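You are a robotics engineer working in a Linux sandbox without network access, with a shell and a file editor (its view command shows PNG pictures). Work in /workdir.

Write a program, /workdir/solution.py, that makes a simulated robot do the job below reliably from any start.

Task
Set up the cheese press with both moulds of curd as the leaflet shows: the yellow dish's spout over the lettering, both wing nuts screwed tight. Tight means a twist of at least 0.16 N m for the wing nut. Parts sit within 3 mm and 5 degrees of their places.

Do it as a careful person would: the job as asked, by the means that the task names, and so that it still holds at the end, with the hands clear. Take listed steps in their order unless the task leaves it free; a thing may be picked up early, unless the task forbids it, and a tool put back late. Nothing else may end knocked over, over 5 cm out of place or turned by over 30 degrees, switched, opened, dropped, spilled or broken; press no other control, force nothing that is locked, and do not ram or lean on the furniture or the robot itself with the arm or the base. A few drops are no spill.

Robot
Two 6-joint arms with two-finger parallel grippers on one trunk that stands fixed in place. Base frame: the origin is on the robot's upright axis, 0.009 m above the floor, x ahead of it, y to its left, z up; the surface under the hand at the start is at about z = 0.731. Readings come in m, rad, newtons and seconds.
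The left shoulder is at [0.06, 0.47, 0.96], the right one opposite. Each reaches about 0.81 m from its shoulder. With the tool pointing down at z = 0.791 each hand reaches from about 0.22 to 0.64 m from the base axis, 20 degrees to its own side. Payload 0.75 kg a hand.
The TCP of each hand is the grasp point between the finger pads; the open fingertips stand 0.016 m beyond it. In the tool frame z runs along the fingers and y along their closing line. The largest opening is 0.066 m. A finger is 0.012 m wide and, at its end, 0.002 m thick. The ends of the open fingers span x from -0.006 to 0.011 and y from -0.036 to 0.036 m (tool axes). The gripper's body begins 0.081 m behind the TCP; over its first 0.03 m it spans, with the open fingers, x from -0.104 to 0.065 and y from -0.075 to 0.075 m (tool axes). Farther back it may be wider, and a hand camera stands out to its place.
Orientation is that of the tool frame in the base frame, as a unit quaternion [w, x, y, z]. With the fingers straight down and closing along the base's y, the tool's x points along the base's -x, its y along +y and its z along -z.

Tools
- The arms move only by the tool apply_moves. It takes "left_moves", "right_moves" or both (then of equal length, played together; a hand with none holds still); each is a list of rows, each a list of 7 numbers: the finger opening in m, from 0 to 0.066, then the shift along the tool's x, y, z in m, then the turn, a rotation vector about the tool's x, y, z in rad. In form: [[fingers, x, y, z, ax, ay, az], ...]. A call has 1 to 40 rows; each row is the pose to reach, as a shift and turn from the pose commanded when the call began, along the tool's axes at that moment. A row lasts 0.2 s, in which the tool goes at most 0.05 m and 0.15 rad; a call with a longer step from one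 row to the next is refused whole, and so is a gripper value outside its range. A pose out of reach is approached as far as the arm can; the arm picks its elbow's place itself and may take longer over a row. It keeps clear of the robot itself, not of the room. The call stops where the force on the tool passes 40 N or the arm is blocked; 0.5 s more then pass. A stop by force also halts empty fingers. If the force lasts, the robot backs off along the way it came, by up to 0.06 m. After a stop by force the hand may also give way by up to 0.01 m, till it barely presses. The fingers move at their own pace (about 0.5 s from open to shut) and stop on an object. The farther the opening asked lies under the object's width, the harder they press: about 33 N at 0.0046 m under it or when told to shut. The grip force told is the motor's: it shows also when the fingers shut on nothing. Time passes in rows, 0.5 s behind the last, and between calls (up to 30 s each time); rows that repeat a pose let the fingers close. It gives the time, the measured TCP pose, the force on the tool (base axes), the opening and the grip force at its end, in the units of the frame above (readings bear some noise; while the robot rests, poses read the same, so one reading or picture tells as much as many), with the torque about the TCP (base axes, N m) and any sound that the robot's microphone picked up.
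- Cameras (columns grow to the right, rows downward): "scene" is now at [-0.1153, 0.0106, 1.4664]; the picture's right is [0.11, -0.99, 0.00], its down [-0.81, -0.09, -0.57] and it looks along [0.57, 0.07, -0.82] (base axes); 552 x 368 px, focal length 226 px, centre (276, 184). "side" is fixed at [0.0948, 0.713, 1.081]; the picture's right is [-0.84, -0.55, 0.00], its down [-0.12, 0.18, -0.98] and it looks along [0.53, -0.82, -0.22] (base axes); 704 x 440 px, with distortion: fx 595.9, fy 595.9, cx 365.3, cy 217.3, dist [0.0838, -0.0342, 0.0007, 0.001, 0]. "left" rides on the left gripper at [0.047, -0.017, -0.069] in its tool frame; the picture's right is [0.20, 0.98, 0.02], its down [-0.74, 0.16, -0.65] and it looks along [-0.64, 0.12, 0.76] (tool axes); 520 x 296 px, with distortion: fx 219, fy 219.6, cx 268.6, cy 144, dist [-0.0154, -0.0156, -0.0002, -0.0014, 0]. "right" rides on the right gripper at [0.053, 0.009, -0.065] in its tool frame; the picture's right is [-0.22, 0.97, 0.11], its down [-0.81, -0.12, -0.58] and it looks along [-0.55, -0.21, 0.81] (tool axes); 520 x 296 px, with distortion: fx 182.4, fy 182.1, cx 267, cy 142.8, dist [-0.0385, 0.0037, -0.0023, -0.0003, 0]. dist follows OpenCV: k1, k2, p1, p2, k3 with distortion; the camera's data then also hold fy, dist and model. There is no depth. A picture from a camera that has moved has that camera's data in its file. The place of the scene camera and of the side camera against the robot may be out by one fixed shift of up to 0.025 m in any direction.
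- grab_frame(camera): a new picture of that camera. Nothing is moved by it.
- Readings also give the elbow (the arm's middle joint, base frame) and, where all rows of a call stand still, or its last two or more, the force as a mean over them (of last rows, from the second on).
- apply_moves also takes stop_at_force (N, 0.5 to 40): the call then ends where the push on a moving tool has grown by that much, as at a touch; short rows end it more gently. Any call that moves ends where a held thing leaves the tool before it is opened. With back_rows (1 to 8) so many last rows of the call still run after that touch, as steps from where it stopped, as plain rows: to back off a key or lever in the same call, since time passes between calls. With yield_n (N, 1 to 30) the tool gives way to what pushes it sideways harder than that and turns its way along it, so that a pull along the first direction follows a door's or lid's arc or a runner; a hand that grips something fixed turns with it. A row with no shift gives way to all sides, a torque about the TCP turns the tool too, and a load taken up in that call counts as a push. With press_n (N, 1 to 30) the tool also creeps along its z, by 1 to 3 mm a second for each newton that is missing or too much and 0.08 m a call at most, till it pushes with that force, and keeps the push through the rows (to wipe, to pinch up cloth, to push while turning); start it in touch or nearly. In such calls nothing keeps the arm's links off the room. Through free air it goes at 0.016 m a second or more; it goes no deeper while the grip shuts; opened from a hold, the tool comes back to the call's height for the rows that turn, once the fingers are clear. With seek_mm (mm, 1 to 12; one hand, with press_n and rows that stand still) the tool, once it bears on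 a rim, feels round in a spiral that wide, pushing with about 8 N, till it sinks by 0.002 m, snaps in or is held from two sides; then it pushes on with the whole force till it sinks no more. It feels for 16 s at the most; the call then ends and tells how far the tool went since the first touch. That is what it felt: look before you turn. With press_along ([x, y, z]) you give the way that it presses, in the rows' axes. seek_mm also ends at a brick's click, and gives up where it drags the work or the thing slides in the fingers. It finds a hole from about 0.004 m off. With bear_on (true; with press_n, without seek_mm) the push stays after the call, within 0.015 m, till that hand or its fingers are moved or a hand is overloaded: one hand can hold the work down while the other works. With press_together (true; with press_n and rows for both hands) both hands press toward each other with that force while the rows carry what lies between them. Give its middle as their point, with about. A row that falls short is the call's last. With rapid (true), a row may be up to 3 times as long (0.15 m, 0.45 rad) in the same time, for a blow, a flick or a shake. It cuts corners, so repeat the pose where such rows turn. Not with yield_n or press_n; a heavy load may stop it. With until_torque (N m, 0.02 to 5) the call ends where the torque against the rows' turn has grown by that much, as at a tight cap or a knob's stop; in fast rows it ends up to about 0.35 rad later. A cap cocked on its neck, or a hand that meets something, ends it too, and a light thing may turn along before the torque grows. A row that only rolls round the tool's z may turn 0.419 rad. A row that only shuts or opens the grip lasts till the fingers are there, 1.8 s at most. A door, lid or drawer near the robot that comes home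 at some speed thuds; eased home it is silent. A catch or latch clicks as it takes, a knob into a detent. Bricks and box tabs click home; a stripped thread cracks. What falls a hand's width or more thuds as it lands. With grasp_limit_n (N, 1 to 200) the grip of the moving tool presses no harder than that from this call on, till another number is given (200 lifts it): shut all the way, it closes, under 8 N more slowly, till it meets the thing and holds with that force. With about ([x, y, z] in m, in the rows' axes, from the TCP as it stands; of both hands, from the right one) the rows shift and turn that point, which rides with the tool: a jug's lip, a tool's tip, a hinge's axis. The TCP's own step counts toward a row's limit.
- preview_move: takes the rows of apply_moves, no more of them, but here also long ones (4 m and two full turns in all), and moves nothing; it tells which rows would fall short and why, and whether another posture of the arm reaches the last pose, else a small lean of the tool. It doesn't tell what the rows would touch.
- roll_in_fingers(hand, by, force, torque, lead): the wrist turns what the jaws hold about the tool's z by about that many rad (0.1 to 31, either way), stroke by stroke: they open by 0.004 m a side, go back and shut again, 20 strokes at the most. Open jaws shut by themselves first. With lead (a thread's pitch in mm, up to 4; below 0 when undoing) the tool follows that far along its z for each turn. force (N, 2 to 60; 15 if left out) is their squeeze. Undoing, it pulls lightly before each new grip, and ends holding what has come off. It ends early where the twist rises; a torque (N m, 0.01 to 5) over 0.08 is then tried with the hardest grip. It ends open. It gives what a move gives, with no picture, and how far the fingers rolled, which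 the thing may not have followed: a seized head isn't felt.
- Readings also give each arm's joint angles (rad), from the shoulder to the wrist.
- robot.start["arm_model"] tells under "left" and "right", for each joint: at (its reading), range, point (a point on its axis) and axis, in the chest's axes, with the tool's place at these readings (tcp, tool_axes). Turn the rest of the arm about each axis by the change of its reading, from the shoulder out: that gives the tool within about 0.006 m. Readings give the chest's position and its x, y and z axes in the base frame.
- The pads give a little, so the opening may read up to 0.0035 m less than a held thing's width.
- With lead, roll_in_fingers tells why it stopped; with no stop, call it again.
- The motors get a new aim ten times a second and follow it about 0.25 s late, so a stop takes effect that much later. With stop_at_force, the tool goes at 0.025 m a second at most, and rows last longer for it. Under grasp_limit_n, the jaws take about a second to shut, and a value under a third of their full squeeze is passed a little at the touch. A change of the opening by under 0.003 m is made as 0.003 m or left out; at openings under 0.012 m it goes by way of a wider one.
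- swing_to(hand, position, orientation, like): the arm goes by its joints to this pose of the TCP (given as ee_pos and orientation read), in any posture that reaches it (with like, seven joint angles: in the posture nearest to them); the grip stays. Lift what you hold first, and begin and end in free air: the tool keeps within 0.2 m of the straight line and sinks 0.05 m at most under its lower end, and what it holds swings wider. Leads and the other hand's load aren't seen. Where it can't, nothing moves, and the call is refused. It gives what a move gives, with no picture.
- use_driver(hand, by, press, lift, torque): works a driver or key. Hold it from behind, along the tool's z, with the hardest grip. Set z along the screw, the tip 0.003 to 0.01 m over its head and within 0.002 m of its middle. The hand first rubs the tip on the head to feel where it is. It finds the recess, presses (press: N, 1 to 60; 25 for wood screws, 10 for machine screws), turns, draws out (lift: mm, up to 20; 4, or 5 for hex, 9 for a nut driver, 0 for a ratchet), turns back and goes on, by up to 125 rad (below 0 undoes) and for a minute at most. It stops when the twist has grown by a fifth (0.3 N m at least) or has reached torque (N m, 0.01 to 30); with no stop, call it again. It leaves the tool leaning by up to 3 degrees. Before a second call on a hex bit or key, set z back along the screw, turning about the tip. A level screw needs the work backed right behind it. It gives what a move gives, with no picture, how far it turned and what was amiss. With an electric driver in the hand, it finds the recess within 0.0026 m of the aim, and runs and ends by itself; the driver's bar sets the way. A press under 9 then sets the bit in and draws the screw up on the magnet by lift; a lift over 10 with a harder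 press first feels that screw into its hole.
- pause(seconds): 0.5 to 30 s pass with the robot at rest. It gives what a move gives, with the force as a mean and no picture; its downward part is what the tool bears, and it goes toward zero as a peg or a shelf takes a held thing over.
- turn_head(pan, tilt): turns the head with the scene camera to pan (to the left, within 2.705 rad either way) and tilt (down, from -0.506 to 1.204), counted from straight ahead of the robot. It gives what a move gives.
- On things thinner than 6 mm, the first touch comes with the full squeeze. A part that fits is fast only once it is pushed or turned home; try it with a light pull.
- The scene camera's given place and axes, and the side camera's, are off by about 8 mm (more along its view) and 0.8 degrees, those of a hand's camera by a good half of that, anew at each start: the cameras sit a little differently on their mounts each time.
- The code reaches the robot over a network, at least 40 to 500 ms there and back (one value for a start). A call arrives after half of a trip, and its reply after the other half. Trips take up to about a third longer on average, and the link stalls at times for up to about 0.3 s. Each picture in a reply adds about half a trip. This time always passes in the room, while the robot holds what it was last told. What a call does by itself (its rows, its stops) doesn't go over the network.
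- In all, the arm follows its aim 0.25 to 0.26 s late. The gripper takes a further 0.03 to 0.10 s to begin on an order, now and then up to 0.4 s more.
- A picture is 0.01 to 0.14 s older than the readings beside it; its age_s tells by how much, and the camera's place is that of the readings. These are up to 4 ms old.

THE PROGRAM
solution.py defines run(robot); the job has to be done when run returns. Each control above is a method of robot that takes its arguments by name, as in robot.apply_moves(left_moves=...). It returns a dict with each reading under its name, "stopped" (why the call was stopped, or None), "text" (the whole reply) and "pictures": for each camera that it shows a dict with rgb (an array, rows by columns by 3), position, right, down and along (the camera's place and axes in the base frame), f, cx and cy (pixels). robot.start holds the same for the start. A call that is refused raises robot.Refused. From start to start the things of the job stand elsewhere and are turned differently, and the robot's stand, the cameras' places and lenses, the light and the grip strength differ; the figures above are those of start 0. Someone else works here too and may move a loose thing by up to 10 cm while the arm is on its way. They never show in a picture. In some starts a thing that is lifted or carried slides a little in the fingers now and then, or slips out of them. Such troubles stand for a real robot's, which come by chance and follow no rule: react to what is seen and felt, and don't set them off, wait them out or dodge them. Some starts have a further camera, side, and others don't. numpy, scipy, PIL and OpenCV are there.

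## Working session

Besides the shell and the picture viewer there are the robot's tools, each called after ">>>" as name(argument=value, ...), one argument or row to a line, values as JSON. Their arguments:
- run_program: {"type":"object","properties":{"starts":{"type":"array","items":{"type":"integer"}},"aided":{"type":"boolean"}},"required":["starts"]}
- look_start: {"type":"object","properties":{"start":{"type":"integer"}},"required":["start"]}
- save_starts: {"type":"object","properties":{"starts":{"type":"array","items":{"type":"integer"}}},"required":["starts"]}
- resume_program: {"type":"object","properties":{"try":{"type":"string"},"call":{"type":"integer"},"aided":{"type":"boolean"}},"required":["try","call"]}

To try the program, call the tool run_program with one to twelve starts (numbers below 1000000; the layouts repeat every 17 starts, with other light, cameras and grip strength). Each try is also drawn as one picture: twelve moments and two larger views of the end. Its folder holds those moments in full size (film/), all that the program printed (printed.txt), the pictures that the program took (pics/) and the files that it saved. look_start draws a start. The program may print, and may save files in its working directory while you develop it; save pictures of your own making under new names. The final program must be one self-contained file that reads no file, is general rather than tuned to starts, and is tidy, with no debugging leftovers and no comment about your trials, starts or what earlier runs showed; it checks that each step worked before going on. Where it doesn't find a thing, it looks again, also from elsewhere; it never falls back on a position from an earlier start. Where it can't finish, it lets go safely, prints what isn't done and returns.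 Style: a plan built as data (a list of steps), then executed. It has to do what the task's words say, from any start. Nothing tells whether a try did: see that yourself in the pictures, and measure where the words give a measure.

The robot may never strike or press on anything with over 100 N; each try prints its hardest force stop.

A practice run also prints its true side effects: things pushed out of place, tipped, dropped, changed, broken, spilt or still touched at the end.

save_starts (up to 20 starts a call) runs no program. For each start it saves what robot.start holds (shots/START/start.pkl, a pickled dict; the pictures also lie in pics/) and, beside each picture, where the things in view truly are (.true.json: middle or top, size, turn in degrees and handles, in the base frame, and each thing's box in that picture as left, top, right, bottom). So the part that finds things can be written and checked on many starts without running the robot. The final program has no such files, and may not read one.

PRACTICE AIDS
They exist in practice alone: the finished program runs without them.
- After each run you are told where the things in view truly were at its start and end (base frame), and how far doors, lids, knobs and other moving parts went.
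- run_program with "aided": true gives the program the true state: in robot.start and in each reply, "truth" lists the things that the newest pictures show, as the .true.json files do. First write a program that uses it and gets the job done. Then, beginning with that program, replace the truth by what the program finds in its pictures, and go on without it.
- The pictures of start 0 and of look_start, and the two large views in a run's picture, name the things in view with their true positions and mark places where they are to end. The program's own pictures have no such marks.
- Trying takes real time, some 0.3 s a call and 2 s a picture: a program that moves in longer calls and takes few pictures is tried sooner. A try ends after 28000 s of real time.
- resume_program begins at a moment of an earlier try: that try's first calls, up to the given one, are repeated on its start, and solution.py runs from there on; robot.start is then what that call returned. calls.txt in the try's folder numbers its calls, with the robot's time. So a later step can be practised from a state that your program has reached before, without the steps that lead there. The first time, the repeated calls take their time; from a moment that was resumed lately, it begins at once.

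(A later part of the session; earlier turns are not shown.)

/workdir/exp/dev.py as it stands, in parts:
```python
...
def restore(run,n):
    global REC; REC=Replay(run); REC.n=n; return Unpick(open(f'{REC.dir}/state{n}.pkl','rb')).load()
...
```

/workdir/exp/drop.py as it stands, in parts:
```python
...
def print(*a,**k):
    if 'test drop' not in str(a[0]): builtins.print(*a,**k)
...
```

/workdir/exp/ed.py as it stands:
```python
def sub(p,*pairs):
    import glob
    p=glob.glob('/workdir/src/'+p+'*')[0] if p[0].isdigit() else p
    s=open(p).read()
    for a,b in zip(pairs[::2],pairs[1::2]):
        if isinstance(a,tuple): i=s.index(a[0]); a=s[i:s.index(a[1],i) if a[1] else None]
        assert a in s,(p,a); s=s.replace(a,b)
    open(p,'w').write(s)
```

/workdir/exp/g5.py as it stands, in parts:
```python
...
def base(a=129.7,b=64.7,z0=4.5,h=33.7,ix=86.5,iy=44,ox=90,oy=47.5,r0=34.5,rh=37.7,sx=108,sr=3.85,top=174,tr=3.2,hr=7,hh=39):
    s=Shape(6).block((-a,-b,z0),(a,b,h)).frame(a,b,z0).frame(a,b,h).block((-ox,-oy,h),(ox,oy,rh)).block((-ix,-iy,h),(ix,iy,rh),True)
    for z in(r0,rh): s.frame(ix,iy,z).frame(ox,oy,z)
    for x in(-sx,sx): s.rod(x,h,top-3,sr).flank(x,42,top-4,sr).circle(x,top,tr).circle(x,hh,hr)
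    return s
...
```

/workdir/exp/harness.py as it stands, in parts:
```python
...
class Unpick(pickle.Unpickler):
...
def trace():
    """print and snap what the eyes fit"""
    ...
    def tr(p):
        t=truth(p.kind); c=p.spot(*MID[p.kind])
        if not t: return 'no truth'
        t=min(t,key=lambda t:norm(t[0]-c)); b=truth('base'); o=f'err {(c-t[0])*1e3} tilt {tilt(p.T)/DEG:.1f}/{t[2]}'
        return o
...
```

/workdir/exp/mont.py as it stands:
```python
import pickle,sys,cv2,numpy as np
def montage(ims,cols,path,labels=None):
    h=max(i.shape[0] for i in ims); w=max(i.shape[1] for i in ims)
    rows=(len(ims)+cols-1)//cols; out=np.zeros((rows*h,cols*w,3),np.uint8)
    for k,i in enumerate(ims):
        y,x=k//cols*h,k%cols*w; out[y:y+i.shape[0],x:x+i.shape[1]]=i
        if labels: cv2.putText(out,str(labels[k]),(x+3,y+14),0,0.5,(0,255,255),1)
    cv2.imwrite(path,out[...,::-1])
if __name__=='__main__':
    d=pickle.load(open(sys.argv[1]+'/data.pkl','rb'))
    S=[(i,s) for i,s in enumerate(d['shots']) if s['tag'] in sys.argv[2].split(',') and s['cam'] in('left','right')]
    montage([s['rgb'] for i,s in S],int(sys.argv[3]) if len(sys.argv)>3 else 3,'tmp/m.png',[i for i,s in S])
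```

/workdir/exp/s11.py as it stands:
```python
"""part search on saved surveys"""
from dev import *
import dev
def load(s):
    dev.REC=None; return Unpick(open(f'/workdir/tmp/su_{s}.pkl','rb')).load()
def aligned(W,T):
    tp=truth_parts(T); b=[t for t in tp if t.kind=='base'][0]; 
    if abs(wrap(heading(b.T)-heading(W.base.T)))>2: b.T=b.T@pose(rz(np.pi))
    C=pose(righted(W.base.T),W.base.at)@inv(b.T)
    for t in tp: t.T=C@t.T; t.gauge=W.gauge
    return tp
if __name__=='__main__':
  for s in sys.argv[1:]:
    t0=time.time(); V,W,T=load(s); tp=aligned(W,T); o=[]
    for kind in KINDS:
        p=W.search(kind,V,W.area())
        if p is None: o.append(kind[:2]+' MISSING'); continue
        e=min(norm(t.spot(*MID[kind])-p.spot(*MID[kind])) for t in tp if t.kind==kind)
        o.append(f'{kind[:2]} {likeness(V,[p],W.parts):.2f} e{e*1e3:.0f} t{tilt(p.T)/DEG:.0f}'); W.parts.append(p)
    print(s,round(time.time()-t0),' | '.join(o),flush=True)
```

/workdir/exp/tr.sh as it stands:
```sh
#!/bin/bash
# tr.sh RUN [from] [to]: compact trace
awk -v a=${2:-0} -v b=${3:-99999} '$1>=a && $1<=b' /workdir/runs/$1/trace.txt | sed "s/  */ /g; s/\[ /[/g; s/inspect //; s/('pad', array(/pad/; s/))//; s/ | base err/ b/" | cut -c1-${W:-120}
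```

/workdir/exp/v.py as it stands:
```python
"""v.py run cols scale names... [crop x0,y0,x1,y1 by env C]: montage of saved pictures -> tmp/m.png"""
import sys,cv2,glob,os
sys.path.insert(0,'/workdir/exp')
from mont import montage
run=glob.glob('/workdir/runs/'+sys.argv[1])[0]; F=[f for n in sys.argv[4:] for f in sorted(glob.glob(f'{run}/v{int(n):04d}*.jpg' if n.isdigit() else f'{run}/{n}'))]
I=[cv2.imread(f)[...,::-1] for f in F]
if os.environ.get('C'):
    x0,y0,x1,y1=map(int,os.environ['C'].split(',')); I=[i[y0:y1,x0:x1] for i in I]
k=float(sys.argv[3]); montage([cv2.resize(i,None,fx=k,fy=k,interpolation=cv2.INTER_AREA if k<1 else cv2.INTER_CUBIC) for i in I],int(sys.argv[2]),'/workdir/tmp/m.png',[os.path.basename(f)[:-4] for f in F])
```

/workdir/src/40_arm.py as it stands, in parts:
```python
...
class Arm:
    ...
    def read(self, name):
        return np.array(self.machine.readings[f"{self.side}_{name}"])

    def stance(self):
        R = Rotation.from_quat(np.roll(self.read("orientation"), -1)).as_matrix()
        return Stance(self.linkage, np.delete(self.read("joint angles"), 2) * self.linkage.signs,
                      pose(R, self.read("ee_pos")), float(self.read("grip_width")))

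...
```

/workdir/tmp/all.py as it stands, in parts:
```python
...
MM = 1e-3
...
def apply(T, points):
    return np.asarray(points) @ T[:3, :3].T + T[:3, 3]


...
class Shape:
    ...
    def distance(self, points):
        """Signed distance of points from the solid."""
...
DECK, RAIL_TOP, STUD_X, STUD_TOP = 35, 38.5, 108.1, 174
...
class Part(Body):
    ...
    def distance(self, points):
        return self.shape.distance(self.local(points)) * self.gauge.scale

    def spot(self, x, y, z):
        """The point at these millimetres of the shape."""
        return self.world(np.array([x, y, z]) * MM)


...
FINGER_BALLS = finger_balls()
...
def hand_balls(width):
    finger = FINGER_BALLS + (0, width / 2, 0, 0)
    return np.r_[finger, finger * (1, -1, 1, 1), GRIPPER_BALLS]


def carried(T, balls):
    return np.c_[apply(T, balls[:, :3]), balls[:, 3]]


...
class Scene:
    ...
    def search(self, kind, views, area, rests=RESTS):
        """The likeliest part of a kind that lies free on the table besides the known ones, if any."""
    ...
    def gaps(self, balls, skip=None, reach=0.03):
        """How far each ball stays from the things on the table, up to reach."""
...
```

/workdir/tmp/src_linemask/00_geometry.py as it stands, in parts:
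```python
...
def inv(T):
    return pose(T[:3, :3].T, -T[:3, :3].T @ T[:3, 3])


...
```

```bash
cd /workdir/exp && W=170 ./tr.sh 042_start73 125 165; grep -E "^(15[0-9]|16[0-9]|17[0-9]|18[0-9]) " ../runs/042_start73/log.txt | cut -c1-170; python v.py 042_start73 2 0.7 168 189
```

```text
129 mould 0.76 [-46.6 1.7 55.6] 29.9 err [0.4 -4.7 0.3] tilt 0.7/1 b [0.4 -5.7 -0.2]
134 mould 0.75 [-44.2 4.9 52.5] 30.2 err [1.2 -5.4 0.4] tilt 0.8/1 b [0.9 -5.6 -0.2]
139 mould 0.76 [-45. 3.6 51.6] 30.3 err [1.3 -4.8 0.4] tilt 0.5/1 b [0.9 -5.7 -0.4]
144 mould 0.77 [-44.8 3.5 51.7] 30.9 err [1. -5.3 0.1] tilt 0.4/0 b [1.7 -5. -0.8]
147 mould 0.74 [-43.4 7.2 52.8] 31.4 err [0.8 -5.2 -0.3] tilt 1.2/1 b [1.5 -5. -1.1]
150 mould 0.76 [-43.3 3.7 59.2] 30.3 err [0.2 -4.7 -1.2] tilt 0.3/0 b [0.6 -5. -1.2]
155 mould 0.76 [-44. 4. 51.8] 30.3 err [1.2 -5.2 -0.4] tilt 0.6/1 b [0.6 -5.2 -0.4]
160 mould 0.78 [-44.9 3.2 51.2] 29.9 err [1.5 -4.7 -0.1] tilt 0.2/1 b [0.6 -5.3 -0.4]
165 mould 0.77 [-44.7 4. 51.3] 30.3 err [1.5 -4.8 0.1] tilt 0.6/1 b [0.9 -5.4 -0.4]
151 apply_moves left {'left_moves': 3} 296.9 None [0.5136, -0.05, 0.8672] [2.5, -0.5, 12.9] [0.47, -0.16, 0.29] 0.0542 31.1 []
152 apply_moves left {'left_moves': 3} 298.3 None [0.5136, -0.0498, 0.8671] [5.8, -3.4, 11.3] [0.54, 0.04, 0.18] 0.0542 30.8 []
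153 apply_moves left {'left_moves': 3} 299.8 None [0.5137, -0.0497, 0.8671] [6.3, -1.9, 12.3] [0.63, 0.12, 0.1] 0.0542 30.6 []
156 apply_moves left {'left_moves': 2} 302.2 None [0.5137, -0.0498, 0.867] [-12.3, 16.2, 6.8] [0.0, -0.26, 0.13] 0.0542 30.3 []
157 apply_moves left {'left_moves': 3} 303.7 None [0.514, -0.05, 0.867] [-14.2, 20.1, 8.6] [-0.08, -0.48, 0.34] 0.0542 30.8 []
158 apply_moves left {'left_moves': 3} 305.1 None [0.5132, -0.0493, 0.8665] [-8.7, 14.6, 12.2] [0.35, -0.28, 0.19] 0.0542 31.0 []
161 apply_moves left {'left_moves': 2} 307.6 None [0.5132, -0.0494, 0.8665] [-6.1, 11.0, 15.2] [0.47, -0.13, 0.26] 0.0542 31.1 []
162 apply_moves left {'left_moves': 2} 308.8 None [0.5141, -0.0495, 0.8665] [0.4, 4.4, 16.4] [0.46, -0.24, 0.3] 0.0542 31.2 []
163 apply_moves left {'left_moves': 3} 310.3 None [0.514, -0.0495, 0.8666] [-7.6, 13.6, 13.8] [0.39, -0.13, 0.15] 0.0542 30.7 []
166 apply_moves left {'left_moves': 30} 318.3 None [0.5153, -0.0501, 0.867] [-6.5, 12.8, 22.4] [0.59, -0.52, 0.47] 0.0542 30.6 []
169 apply_moves left {'left_moves': 6} 321.6 None [0.5126, -0.0506, 0.8728] [7.7, -5.5, -7.0] [-0.22, -0.04, -0.03] 0.0542 31.1 []
172 apply_moves left {'left_moves': 4} 324.5 None [0.5133, -0.0501, 0.8668] [-0.3, 5.5, 16.9] [0.31, -0.32, 0.37] 0.0542 30.5 []
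173 apply_moves left {'left_moves': 3} 325.9 None [0.5125, -0.0498, 0.8668] [13.6, -9.9, -0.4] [0.18, 0.24, -0.18] 0.0542 30.9 []
174 apply_moves left {'left_moves': 3} 327.4 None [0.5129, -0.0498, 0.8667] [-5.4, 11.2, 13.7] [0.25, -0.32, 0.14] 0.0542 31.0 []
177 apply_moves left {'left_moves': 2} 329.9 None [0.513, -0.0498, 0.8666] [-8.3, 13.8, 10.5] [0.29, -0.02, 0.08] 0.0542 30.9 []
178 apply_moves left {'left_moves': 3} 331.4 None [0.5127, -0.0492, 0.866] [-8.0, 13.8, 13.9] [0.35, -0.18, 0.11] 0.0542 30.9 []
179 apply_moves left {'left_moves': 2} 332.6 None [0.5133, -0.0494, 0.8662] [-13.6, 20.1, 11.9] [0.15, -0.56, 0.3] 0.0542 30.7 []
182 apply_moves left {'left_moves': 2} 335.1 None [0.514, -0.0492, 0.866] [-15.1, 22.0, 12.2] [-0.08, -0.53, 0.38] 0.0542 31.2 []
183 apply_moves left {'left_moves': 3} 336.6 None [0.5125, -0.0485, 0.8646] [14.4, -11.3, -0.6] [0.15, 0.09, -0.21] 0.0542 31.2 []
184 apply_moves left {'left_moves': 2} 337.8 None [0.5126, -0.0483, 0.8602] [-11.3, 17.2, 6.0] [-0.36, -0.54, 0.11] 0.0545 30.6 []
187 apply_moves left {'left_moves': 17} 343.3 None [0.5156, -0.0499, 0.8594] [-3.6, 9.6, 17.7] [0.16, -0.63, 0.4] 0.0542 30.8 []
```

View /workdir/tmp/m.png

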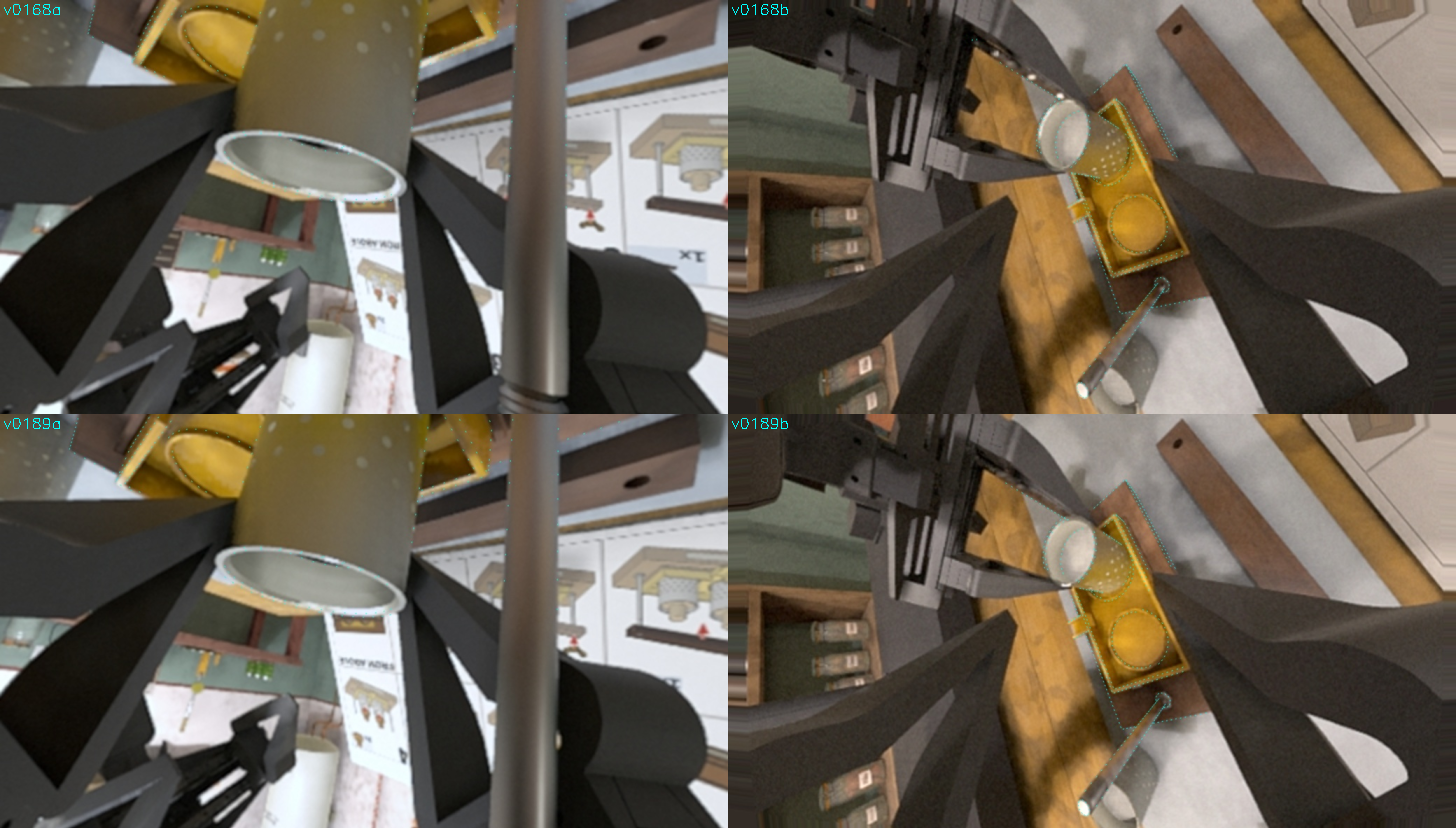

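```bash
cd /workdir/exp && W=170 ./tr.sh 042_start73 100 128; grep -n -A42 "^def finger_slabs" ../src/*.py | cut -d- -f3- | head -90; grep -n -B2 -A22 "def gaps" ../src/30_scene.py; ls ../runs/042_start73/state*
```

```text
102 dish 0.78 [0.1 0. 45.5] -0.1 err [2. -4.5 1.7] tilt 0.2/1 b [2. -4.4 -0.3]
105 dish 0.77 [-0.7 0.2 36.7] 0.1 err [2.1 -4. 1.3] tilt 0.1/0 b [2. -4.6 -0.4]
109 dish 0.82 [-0.4 0.4 36.3] 0.1 err [2.3 -4.1 1.3] tilt 0.1/0 b [2. -4.3 -0. ]
109 #### stand the left mould in the dish clock 218.0 cpu 61 real 477
110 == transfer mould left pad [0. 0. 50.2] lean 38 cant -0 cost 4.7 
114 locate mould 0.66 err [3.8 -6.1 0.2] tilt 0.1/0 w 66.0 
116 locate mould 0.67 err [4.4 -5.6 -0.3] tilt 0.2/0 w 66.0 
122 locate mould 0.7 err [4.1 -6. 0.4] tilt 0.4/1 w 54.2 pad[-1.2, 0.1, 52.5]
124 locate mould 0.8 err [1.7 -5.6 1.6] tilt 0.5/1 w 54.2 pad[-1.3, 0. , 52.1]
../src/30_scene.py:3:def finger_slabs(width):
    """The corners of each piece of both fingers, in tool axes."""
    return [np.array([(x, side * (width / 2 + y), z) for z, *xs, inner, outer in pair
                      for x in xs for y in (inner, outer)])
            for side in (-1, 1) for pair in zip(FINGER, FINGER[1:])]


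def finger_balls():
    """Points all over one finger, with a radius that grows away from its tip."""
    balls = []
    for z in np.array([16, 12, 8, 3, -2, -8, -14, -20, -28, -36, -45, -55, -65, -76]) * MM:
        low, high, inner, outer = (np.interp(-z, -FINGER[:, 0], column) for column in FINGER.T[1:])
        balls += [(x, y, z, 0.03 * (16 * MM - z))
                  for x in np.linspace(low, high, int((high - low) / 0.012) + 3)
                  for y in (inner, outer)]
    return np.array(balls)


# Balls that make up the gripper, in tool axes: x, y, z, radius.
FINGER_BALLS = finger_balls()
GRIPPER_BALLS = MM * np.array([
    *product((-20, 20), (-54, -27, 0, 27, 54), [-102], [24]), (60, 8, -88, 27), (60, -8, -88, 27),
    (-50, 0, -112, 33), (-76, 0, -116, 37), (0, 0, -145, 45), (0, 0, -175, 42)])
PAD = np.array([3.3, 0, 13]) * MM


def hand_balls(width):
    finger = FINGER_BALLS + (0, width / 2, 0, 0)
    return np.r_[finger, finger * (1, -1, 1, 1), GRIPPER_BALLS]


def carried(T, balls):
    return np.c_[apply(T, balls[:, :3]), balls[:, 3]]


def link_balls(linkage, q):
    shoulder, _, elbow, wrist, *_ = linkage.chain(q + linkage.errors[:6])[1]
    return np.insert(np.r_[np.linspace(shoulder, elbow, 6), np.linspace(elbow, wrist, 9)], 3, 0.042, 1)


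@dataclass
class Stance:
    """One arm's readings at one moment."""
291-        return part if score > CONVINCING[kind] else None
292-
293:    def gaps(self, balls, skip=None, reach=0.03):
294-        """How far each ball stays from the things on the table, up to reach."""
295-        gaps = np.full(len(balls), reach)
296-        for thing in [self.leaflet, *self.parts]:
297-            near = norm(balls[:, :3] - thing.at) - balls[:, 3] < thing.shape.radius + reach
298-            if thing is not skip and near.any():
299-                gaps[near] = np.minimum(gaps[near], thing.distance(balls[near, :3]) - balls[near, 3])
300-        return gaps
301-
302-    def heights(self, balls):
303-        """How far each ball stays from the table, the board and the robot's platform."""
304-        points = balls[:, :3]
305-        table = points[:, 2] - self.table
306-        platform = np.maximum(points[:, 0] - PLATFORM[0], points[:, 2] - PLATFORM[1])
307-        return np.min([table, self.board.distance(points), platform], 0) - balls[:, 3]
308-
309-    def room(self, points, reach=0.03):
310-        """How far each point stays from all that is known, up to reach."""
311-        balls = np.insert(points, 3, 0, axis=1)
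312-        return np.minimum(self.gaps(balls, reach=reach), self.heights(balls))
313-
314-    def may_rest(self, part):
315-        """Whether a part at this pose would touch something without being inside it."""
../runs/042_start73/state109.pkl
../runs/042_start73/state261.pkl
../runs/042_start73/state348.pkl
../runs/042_start73/state379.pkl
../runs/042_start73/state414.pkl
../runs/042_start73/state445.pkl
../runs/042_start73/state490.pkl
../runs/042_start73/state520.pkl
../runs/042_start73/state549.pkl
../runs/042_start73/state62.pkl
../runs/042_start73/state734.pkl
../runs/042_start73/state825.pkl
../runs/042_start73/state826.pkl
```

```bash
cd /workdir && cat src/10_shapes.py | sed -n 1,215p
```

```text
# -------------------------------------------------------------------- shapes

class Shape:
    """A part at full size: solids that hide and collide, and edges that show in pictures.

    The builder methods take millimetres.
    """

    def __init__(self, spacing):
        self.spacing = spacing
        self.points, self.tangents = np.zeros((0, 3)), np.zeros((0, 3))
        self.flanks = np.zeros((0, 6))
        self.solids = []

    def add_edge(self, points, tangents):
        self.points = np.vstack([self.points, points * MM])
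        self.tangents = np.vstack([self.tangents, tangents * MM])

    def steps(self, length, least=1):
        count = max(least, round(length / self.spacing))
        return (np.arange(count) + 0.5) / count

    def lines(self, *corners):
        corners = np.array(corners, float)
        for start, end in zip(corners, corners[1:]):
            t = self.steps(norm(end - start))[:, None]
            self.add_edge(start + t * (end - start), np.ones_like(t) * (end - start) / len(t))
        return self

    def frame(self, x, y, z):
        return self.lines((-x, -y, z), (x, -y, z), (x, y, z), (-x, y, z), (-x, -y, z))

    def circle(self, x, z, radius):
        a = 2 * np.pi * self.steps(2 * np.pi * radius, 12)
        self.add_edge(np.c_[x + radius * np.cos(a), radius * np.sin(a), z + 0 * a],
                      np.c_[-np.sin(a), np.cos(a), 0 * a] * 2 * np.pi * radius / len(a))
        return self

    def flank(self, x, low, high, radius, top_radius=None):
        """The two outlines of an upright cylinder, which depend on where it is seen from."""
        t = self.steps(high - low, 3)
        radii = radius + t * ((top_radius or radius) - radius)
        rows = np.c_[x + 0 * t, 0 * t, low + t * (high - low), radii, (high - low) / len(t) + 0 * t]
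        for side in (-1, 1):
            self.flanks = np.vstack([self.flanks, np.c_[rows * MM, side + 0 * t]])
        return self

    def block(self, low, high, hollow=False, round_=False):
        low, high = np.array(low) * MM, np.array(high) * MM
        self.solids.append(((low + high) / 2, (high - low) / 2, hollow, round_))
        return self

    def rod(self, x, low, high, radius, hollow=False):
        return self.block((x - radius, -radius, low), (x + radius, radius, high), hollow, True)

    def brick(self, x, y, low, high):
        for corner in ((-x, -y), (x, -y), (x, y), (-x, y)):
            self.lines((*corner, low), (*corner, high))
        return self.block((-x, -y, low), (x, y, high)).frame(x, y, low).frame(x, y, high)

    @cached_property
    def radius(self):
        return norm(self.points).max()

    @cached_property
    def middle(self):
        return UP * self.points[:, 2].max() / 2

    @cached_property
    def foot(self):
        return self.points[self.points[:, 2] < 3 * MM] * (1, 1, 0)

    def edges(self, eye):
        centre, radius, step, side = self.flanks[:, :3], *self.flanks[:, 3:].T
        toward = eye[:2] - centre[:, :2]
        outside = norm(toward) > radius
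        a = (np.arctan2(toward[:, 1], toward[:, 0])
             + side * np.arccos(radius / np.maximum(norm(toward), radius)))
        points = centre + radius[:, None] * np.c_[np.cos(a), np.sin(a), 0 * a]
        return (np.vstack([self.points, points]),
                np.vstack([self.tangents, np.outer(step * outside, UP)]))

    @cached_property
    def aspect_table(self):
        table = np.zeros((24, 13, 3, 96), np.float32)
        for azimuth, polar in np.ndindex(24, 13):
            way = rz(azimuth * 15 * DEG) @ ry(polar * 15 * DEG) @ UP
            points, tangents = self.edges(eye := self.middle + 0.3 * way)
            lengths = np.cumsum(norm(np.cross(tangents, way)) * (self.thickness(eye, points) < 0.8 * MM))
            chosen = np.searchsorted(lengths, lengths[-1] * (np.arange(48) + 0.5) / 48)
            table[azimuth, polar] = np.r_[points[chosen] - self.middle, tangents[chosen]].T
        return table

    def aspects(self, eyes):
        """For eyes at these offsets from the middle: columns of edge points in sight, then tangents."""
        angles = np.arctan2(eyes[:, 1], eyes[:, 0]), np.arctan2(norm(eyes[:, :2]), eyes[:, 2])
        return self.aspect_table[tuple(np.rint(np.array(angles) / (15 * DEG)).astype(int))]

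    def thickness(self, eye, points):
        """Length of solid on each line of sight."""
        rays = points - eye + 1e-12
        flat = (rays[:, :2] ** 2).sum(1)
        total = np.zeros(len(points))
        for centre, half, hollow, round_ in self.solids:
            origin = eye - centre
            ends = (-half - origin) / rays, (half - origin) / rays
            enter, leave = np.minimum(*ends).max(1), np.maximum(*ends).min(1)
            if round_:
                middle = -rays[:, :2] @ origin[:2] / flat
                chord = middle ** 2 - (origin[:2] @ origin[:2] - half[0] ** 2) / flat
                chord = np.sqrt(np.maximum(chord, 0))
                enter, leave = np.maximum(enter, middle - chord), np.minimum(leave, middle + chord)
            inside = np.maximum(np.minimum(leave, 1) - np.maximum(enter, 0), 0)
            total += -inside if hollow else inside
        return total * norm(rays)

    def distance(self, points):
        """Signed distance of points from the solid."""
        total = np.full(len(points), np.inf)
        for centre, half, hollow, round_ in self.solids:
            gaps = np.abs(points - centre) - half
            if round_:
                gaps = np.c_[norm(points[:, :2] - centre[:2]) - half[0], gaps[:, 2]]
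            if hollow:
                gaps[:, -1] = centre[2] - half[2] - points[:, 2]
            distance = norm(np.maximum(gaps, 0)) + np.minimum(gaps.max(1), 0)
            total = np.maximum(total, -distance) if hollow else np.minimum(total, distance)
        return total


BOARD = (450, 149.6, 12)
DECK, RAIL_TOP, STUD_X, STUD_TOP = 35, 38.5, 108.1, 174
DISH_FLOOR, RING_TOP, RING_X = 6, 9, 42.5
CURD_TOP, MOULD_TOP, FOLLOWER_TOP, BEAM_TOP, HUB_TOP = 49.6, 69.9, 50, 19.5, 10.8


def base_shape():
    shape = Shape(5).brick(129.6, 64.4, 3.1, 33.8)
    for x in (-STUD_X, STUD_X):
        shape.rod(x, 33.8, STUD_TOP, 3.8).flank(x, 42, STUD_TOP - 3, 3.8)
        shape.circle(x, STUD_TOP, 3.1).circle(x, 39.3, 7.2)
    return shape


def dish_shape():
    shape = Shape(5).brick(84.7, 42.4, 0, 22.8).frame(81.3, 38.9, 22.8)
    shape.block((-81.3, -38.9, DISH_FLOOR), (81.3, 38.9, 22.8), hollow=True)
    for side in (-1, 1):
        for radius, hollow in ((33.2, False), (30.2, True)):
            shape.rod(side * RING_X, DISH_FLOOR, RING_TOP, radius, hollow)
            shape.circle(side * RING_X, DISH_FLOOR, radius)
        shape.lines((side * 11, -72, 16.4), (side * 11, -43, 16.4))
    return shape.block((-11, -72, 4), (11, -42.4, 16.4)).lines((-11, -72, 6.8), (11, -72, 6.8))


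def mould_shape():
    shape = Shape(5).rod(0, 0, 69, 28.9).rod(0, CURD_TOP, 69, 27.4, hollow=True)
    shape.circle(0, 0, 28.6).flank(0, 0, 67, 28.95).circle(0, CURD_TOP, 26.6)
    return shape.circle(0, MOULD_TOP, 29.9).circle(0, 69.2, 27.4)


def follower_shape():
    shape = Shape(4).rod(0, 0, 12.8, 25.7).rod(0, 12.8, FOLLOWER_TOP, 12.6)
    shape.circle(0, 1.9, 25.7).circle(0, 12.8, 25.7).flank(0, 2, 12.8, 25.7).circle(0, 18.1, 12.8)
    return shape.circle(0, FOLLOWER_TOP, 12.1).flank(0, 18, FOLLOWER_TOP, 12.7)


def beam_shape():
    shape = Shape(4).brick(128, 15.8, 0, BEAM_TOP)
    for x in (-STUD_X, STUD_X):
        shape.rod(x, 0, BEAM_TOP, 4.85, hollow=True).circle(x, BEAM_TOP, 4.85)
    return shape


def nut_shape():
    shape = Shape(2.5).rod(0, 0, 4, 9.4).rod(0, 4, HUB_TOP, 8.8).rod(0, 0, HUB_TOP, 3.8, True)
    shape.circle(0, 0, 9.8).circle(0, HUB_TOP, 8.8).circle(0, HUB_TOP, 3.8)
    wing = ((10.6, 1), (24.7, 11.4), (25.8, 18), (23.7, 23.4), (16, 23.4), (8, 11.6))
    for side in (-1, 1):
        for x, z in ((12, 9), (16.5, 13), (21, 18)):
            shape.block((side * x - 4, -1.6, z - 5), (side * x + 4, 1.6, z + 5))
        for y in (-1.6, 1.6):
            shape.lines(*[(side * x, y, z) for x, z in wing])
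    return shape.flank(0, 0, HUB_TOP, 9.8, 8.8)


SHAPES = {
    "board": Shape(10).block(-np.array(BOARD), (*BOARD[:2], 0)).frame(*BOARD[:2], 0),
    "base": base_shape(), "dish": dish_shape(), "mould": mould_shape(),
    "follower": follower_shape(), "beam": beam_shape(), "nut": nut_shape(),
    "curd": Shape(3).circle(0, CURD_TOP, 26.6),
    "leaflet": Shape(10).block((-210, -152, -170), (210, 152, 0)).frame(210, 152, 0),
    "finger": Shape(3).lines((8.2, 2.4, 16), (15.5, 18, -20))
                      .lines((8.2, 0, 16), (-1.4, 0, 16), (-21.4, 5.4, -40)),
}

# Cross-sections of one finger in tool axes: z, least x, greatest x, inner y, outer y.
FINGER = MM * np.array([
    (16, -1.5, 8.2, 0, 2.4), (-20, -14.3, 16, 3.5, 18), (-30, -18, 18.5, 4.5, 22.5),
    (-42, -22, 25, 5.6, 27), (-50, -25, 28, 6.4, 28), (-58, -26, 27, 7, 28),
    (-66, -20, 19, 8, 30), (-82, -20, 19, 8, 36)])


class Gauge:
    """The size of this press against the shapes, common to all of its parts."""

    size = 1

    def __init__(self, scale):
        self.scale = scale

    def nudge(self, change):
        self.scale += change[0]
```

```bash
cd /workdir/exp && cat > f2.py <<'EOF'
from dev import *
J=restore('042_start73',109); H=J.hands; arm=H.arms[0]; S=H.scene
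for n in (127,133,166,187,230):
    [H.eyes.machine.readings.update(REC.tape[k]) for k in sorted(REC.tape) if k<=n] if (REC:=H.eyes.machine.robot) else 0
    w=arm.stance().width
    for o in (w,.066):
        b=hand_balls(o); g=S.gaps(carried(arm.T,b),None,.014); gb=S.base.distance(carried(arm.T,b)[:,:3])-b[:,3]
        print(n,'w %.0f'%(o*1e3),'gap to base %.1f'%(gb.min()*1e3),b[gb.argmin()]*1e3,'stud tip in tool',apply(inv(arm.T),S.base.spot(-STUD_X,0,STUD_TOP))*1e3)
print(len(FINGER_BALLS))
EOF
python f2.py
```

```text
127 w 54 gap to base -1.7 [ 26.12  33.   -45.     1.83] stud tip in tool [  8.82  29.51 -69.45]
127 w 66 gap to base 4.2 [ 26.12  38.9  -45.     1.83] stud tip in tool [  8.82  29.51 -69.45]
133 w 54 gap to base -0.4 [ 26.12  33.   -45.     1.83] stud tip in tool [  7.04  29.09 -73.08]
133 w 66 gap to base 4.6 [  20.   27. -102.   24.] stud tip in tool [  7.04  29.09 -73.08]
166 w 54 gap to base -0.6 [ 26.12  33.   -45.     1.83] stud tip in tool [  7.27  30.07 -74.37]
166 w 66 gap to base 3.4 [  20.   27. -102.   24.] stud tip in tool [  7.27  30.07 -74.37]
187 w 54 gap to base -3.0 [  3.4   35.1  -76.     2.76] stud tip in tool [  1.85  31.97 -79.63]
187 w 66 gap to base 1.7 [  20.   27. -102.   24.] stud tip in tool [  1.85  31.97 -79.63]
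230 w 54 gap to base 1.9 [ -4.4   35.1  -76.     2.76] stud tip in tool [ -4.1   43.29 -75.23]
230 w 66 gap to base -3.7 [  3.7   40.88 -65.     2.43] stud tip in tool [ -4.1   43.29 -75.23]
138
```

```bash
cd /workdir/exp && python v.py 042_start79 2 0.7 356 359 && cp ../tmp/m.png ../tmp/m1.png && python v.py 042_start71 2 0.7 344 347; cat p7.py
```

```text
"""offline planning over the layouts, from the true places"""
from dev import *
import json
class FakeArm(Arm):
    def __init__(s,h,L): s.side=h; s.linkage=L; s.opening=OPEN; s.q0=station(s,*PARK)
    def stance(s): return Stance(s.linkage,s.q0,s.linkage.read_pose(s.q0),s.opening)
def world(s,rng):
    T=[]
    for f in glob.glob(f'/workdir/shots/{s}/pics/*.true.json'):
        j=json.load(open(f)); T+=j if isinstance(j,list) else j['things']
    tp=truth_parts(T); b=[t for t in tp if t.kind=='board'][0]; base=[t for t in tp if t.kind=='base'][0]
    W=Scene(b,base); W.parts+=[t for t in tp if t.kind not in('board','base')]
    W.leaflet=Part('leaflet',b.T@pose(rx(60*DEG),(0,.24,.12)),Gauge(1)); A=[]
    for h,m in zip(SIDES,MOUNTS):
        L=Linkage(h); L.errors[:6]=rng.uniform(-1,1,6)*[.03,.006,.012,.1,.05,.07]; L.mount=m; A.append(FakeArm(h,L))
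    return W,A
import s11; V=s11.load('018_start0')[0]; MOUNTS=[V[1].stance.linkage.mount,V[9].stance.linkage.mount]
def go(P,a,q):
    try: r=P.route(a,q); o=''
    except Setback: o='!'
    a.q0=q; return o
def plan(W,A):
    P=Planner(W,A); out=''
    for kind in('dish','mould','follower','beam','nut'):
        for side in ((0,) if kind in KEYED else (-1,1)):
            seat=Seat(W,kind,side); G=seat.goals(); out+=f'|{kind[:1]}'
            if not W.loose(kind): out+='?'; p=Part(kind,G[0],W.gauge); W.parts.append(p); W.seated[kind,side]=p; continue
            p=max(W.loose(kind),key=lambda p:side*W.base.local(p.at)[0])
            for leg in range(4):
                try: t=P.transfer(p,G,seat.rise)
                except Setback as e: out+=' NONE'; break
                a=t.arm; a.opening=t.grasp.opening; out+=f' {a.side[0]}{180-tilt(t.tool)/DEG:.0f}:{t.cost:.0f}'+(f'x{abs(apply(t.grasp.T,PAD)[0])*1e3:.0f}' if kind in KEYED else '')+(f'c{abs(np.arcsin(t.tool[2,1]))/DEG:.0f}' if kind=='beam' else '')
                if kind=='beam' and t.stopover is not None: out+=str((twist(p.T,t.stopover)[[0,1,5]]*(1e3,1e3,57.3)).round())
                out+=go(P,a,a.joints(shifted(t.tool,HOVER*t.lead))); a.load=p; a.hold=inv(t.grasp.T); a.opening=t.grasp.width
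                rise=seat.rise if t.stopover is None else HOVER
                c,T=P.hold(a,t.grasp,p,G if t.stopover is None else [t.stopover],rise,RESERVE)
                out+=go(P,a,a.joints(shifted(T,rise*UP))); p.T=T@a.hold; a.load=None; a.opening=t.grasp.opening
                out+=go(P,a,station(a,*PARK))
                if t.stopover is None: break
            p.T=G[0]; W.seated[kind,side]=p; P.tried.clear()
    class H: arms=A; scene=W; eyes=None; planner=P
    for side in (-1,1):
        try: S=Spanner(H,W.seated['nut',side]); out+=f'|T {S.arm.side[0]}{S.lean/DEG:.0f}/{S.stroke/DEG:.0f}'
        except Setback: out+='|T NONE'
    return out
if __name__=='__main__':
  for s in map(int,sys.argv[1:]):
    t0=time.time(); out=plan(*world(s,np.random.default_rng())); print(s%17,round(time.time()-t0),out,flush=True)
```

View /workdir/tmp/m1.png

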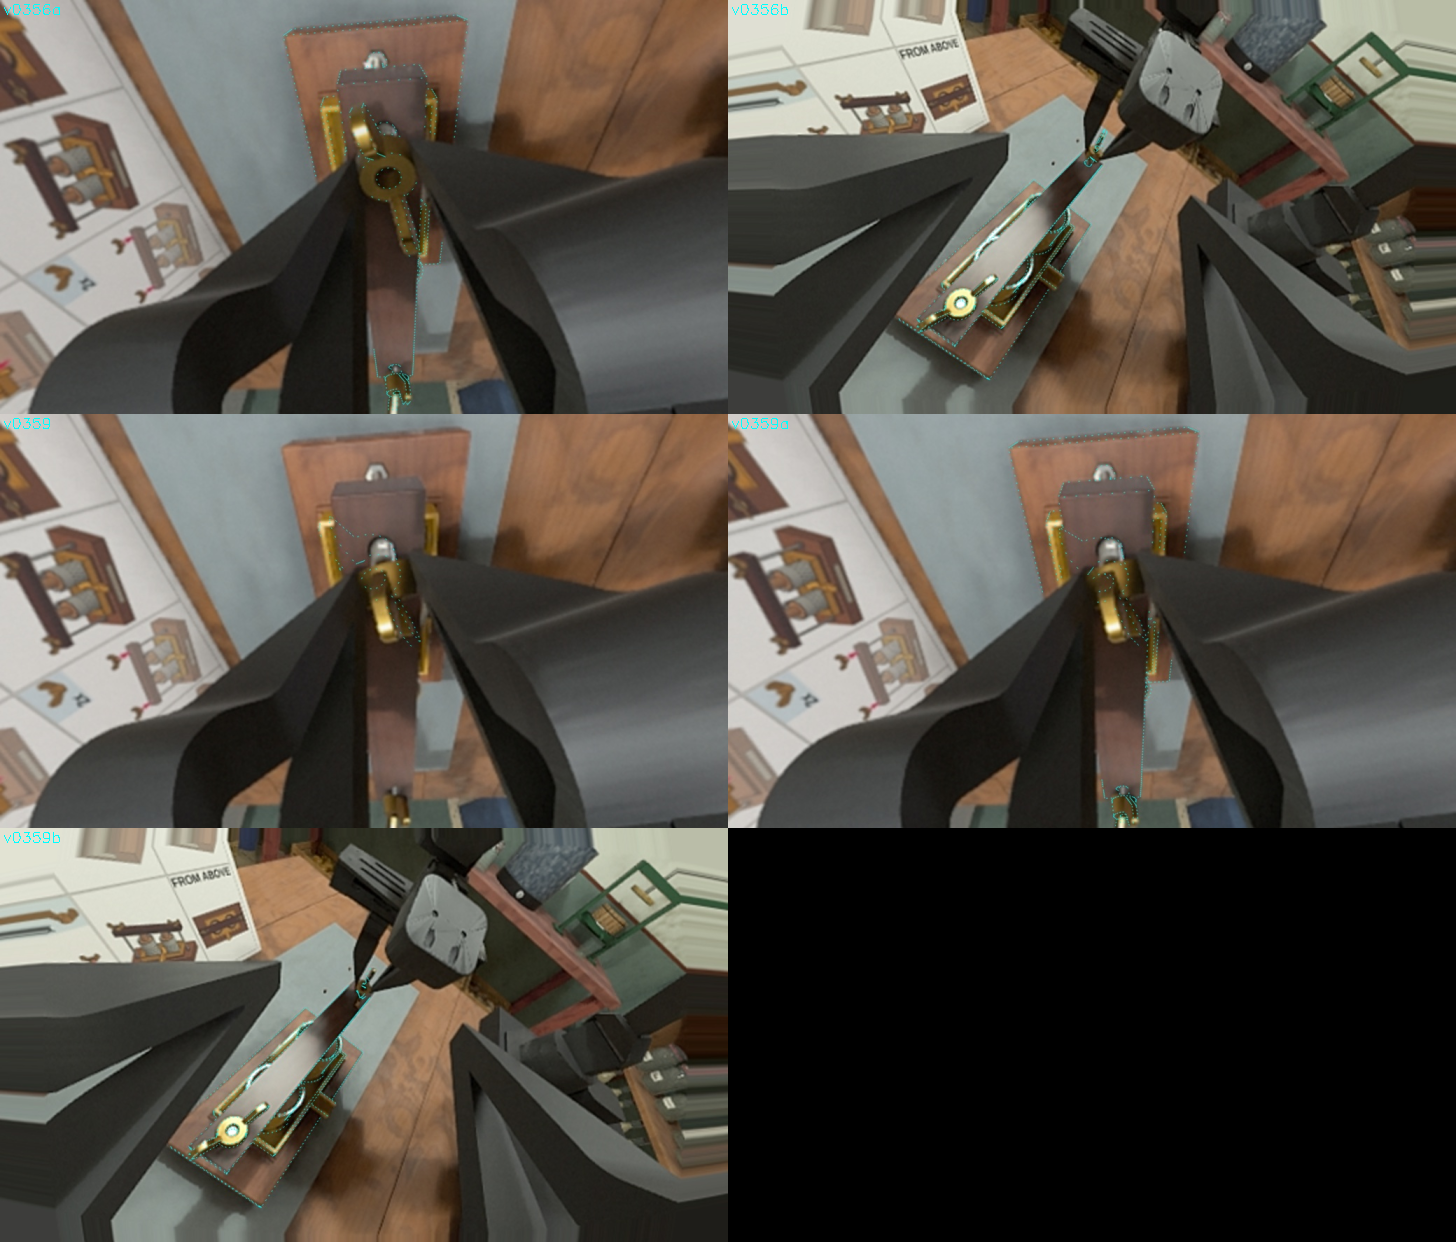

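View /workdir/tmp/m.png

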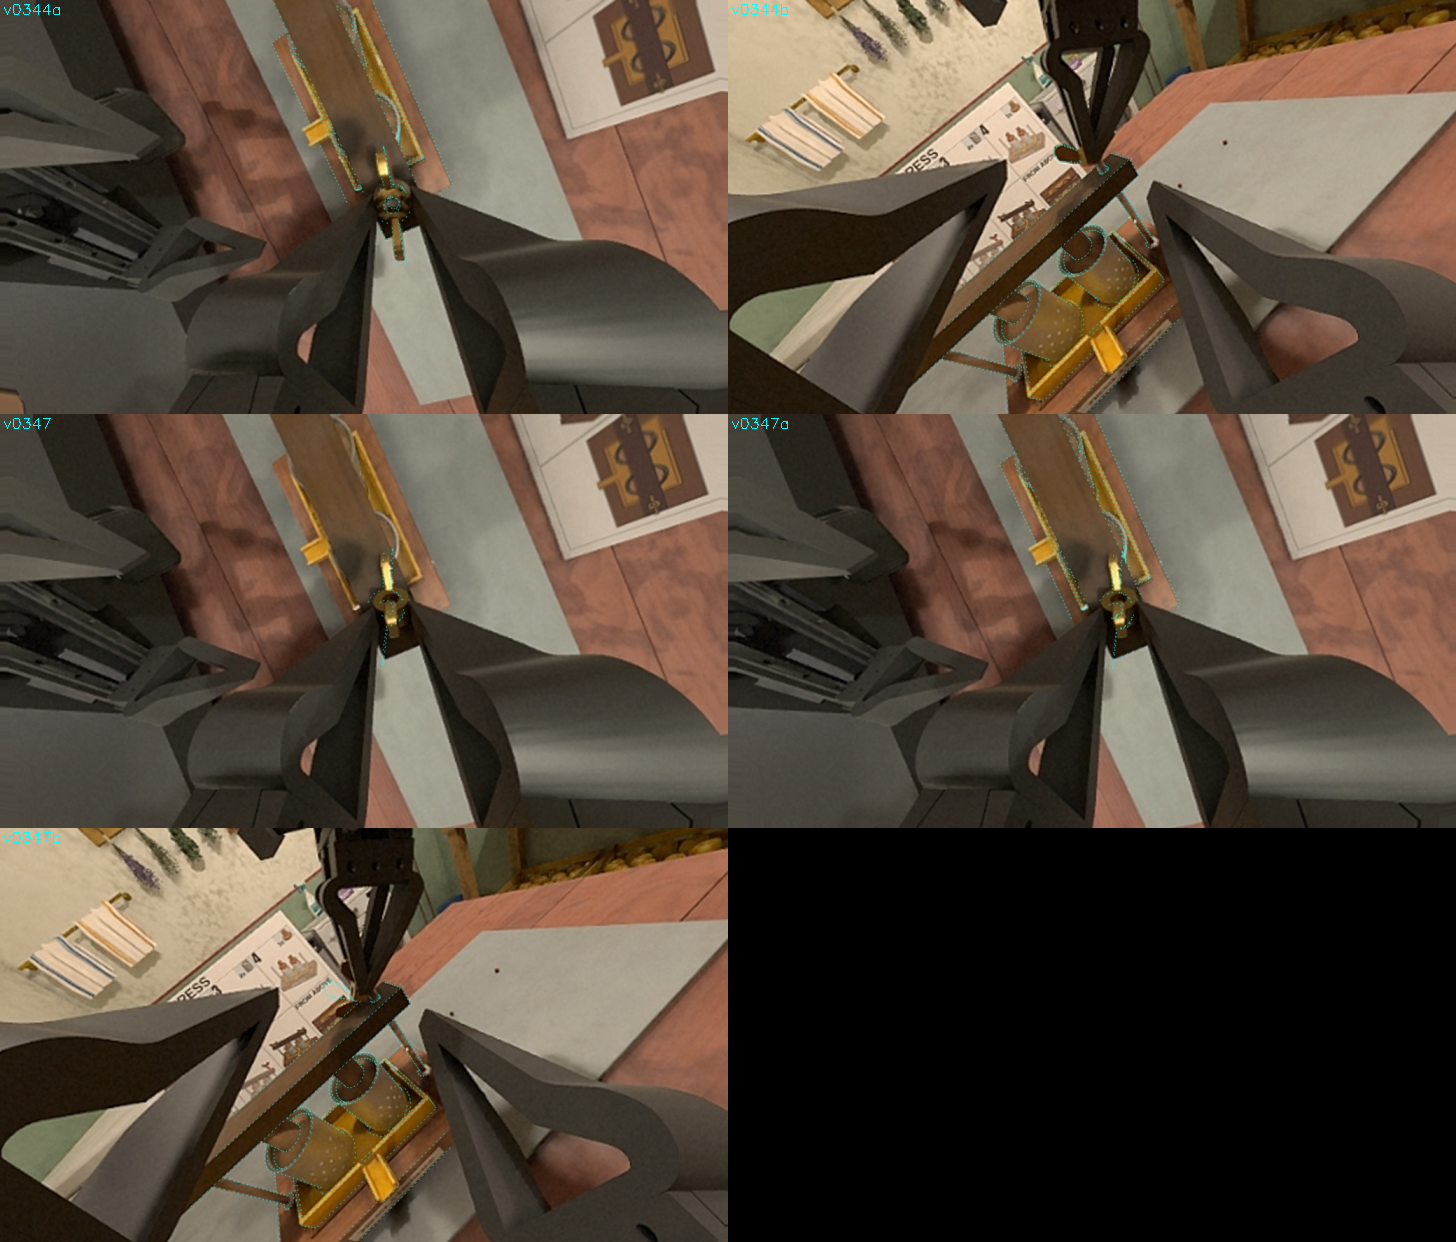

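```bash
cd /workdir/exp && python - <<'EOF'
from ed import sub
sub('30','''    """Points all over one finger, with a radius that grows away from its tip."""
    balls = []
''','''    """Balls all over one finger, larger away from its tip, and one that fills its half of the palm."""
    balls = [np.array([0, -10, -60, 20]) * MM]
''','''                  for y in (inner, outer)]
    return np.array(balls)''','''                  for y in np.linspace(inner, outer, int((outer - inner) / 0.015) + 2)]
    return np.array(balls)''')
EOF
(python p7.py $(seq 17 33) > ../tmp/p7.txt 2>&1 &)
cat > n3.py <<'EOF'
"""nut estimate error before each push, and outcome"""
import glob,re,sys,numpy as np
for run in sorted(sum((glob.glob(f'/workdir/runs/{a}*') for a in sys.argv[1:]),[])):
    try: L=open(run+'/trace.txt',errors='ignore').read().split('####')
    except: continue
    for blk in L:
        if not blk.strip().startswith('put a wing'): continue
        rows=[]; tr=''
        for l in blk.split('\n'):
            if 'transfer' in l: tr=re.search(r'pad.*?\]',l)[0].replace('  ',' ')+re.search(r' lean \S+',l)[0]
            m=re.match(r'(\d+) inspect nut (\S+) \[(.*?)\] \S+ err \[(.*?)\] tilt (\S+)/(\S+) \| base err \[(.*?)\]',l)
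            if m: rows.append((int(m[1]),float(m[2]),np.array(m[3].split(),float),np.array(m[4].split(),float)-np.array(m[7].split(),float),float(m[5]),int(m[6])))
        pre=[r for r in rows if 176.5<r[2][2]<182]
        if pre:
            r=pre[0]; print(run[14:17],run[-2:],r[0],tr[-14:],'like %.2f'%r[1],'e',r[3].round(1),'tilt',r[5],'| max tilt',max(x[5] for x in rows if x[0]>=r[0]),'looks',len({x[0] for x in rows}),'SETBACK' if 'SETBACK' in blk else '')
EOF
python n3.py 036 042
```

```text
036 58 539  14.4] lean 52 like 0.78 e [-1.1  2.4 -0.2] tilt 1 | max tilt 4 looks 4 
036 58 571  14.4] lean 22 like 0.69 e [1.1 0.7 0.5] tilt 1 | max tilt 1 looks 4 
036 59 428 . 5.1] lean 22 like 0.74 e [-0.4  0.3  0.5] tilt 1 | max tilt 1 looks 4 
036 59 462  0. 4.] lean 0 like 0.62 e [1.4 1.4 0.9] tilt 1 | max tilt 1 looks 4 
036 61 380  14.5] lean 52 like 0.76 e [ 0.9 -0.9 -0.7] tilt 2 | max tilt 2 looks 4 Traceback (most recent call last):
  File "/workdir/exp/n3.py", line 10, in <module>
    if 'transfer' in l: tr=re.search(r'pad.*?\]',l)[0].replace('  ',' ')+re.search(r' lean \S+',l)[0]
                           ~~~~~~~~~~~~~~~~~~~~~~~~^^^
TypeError: 'NoneType' object is not subscriptable
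```

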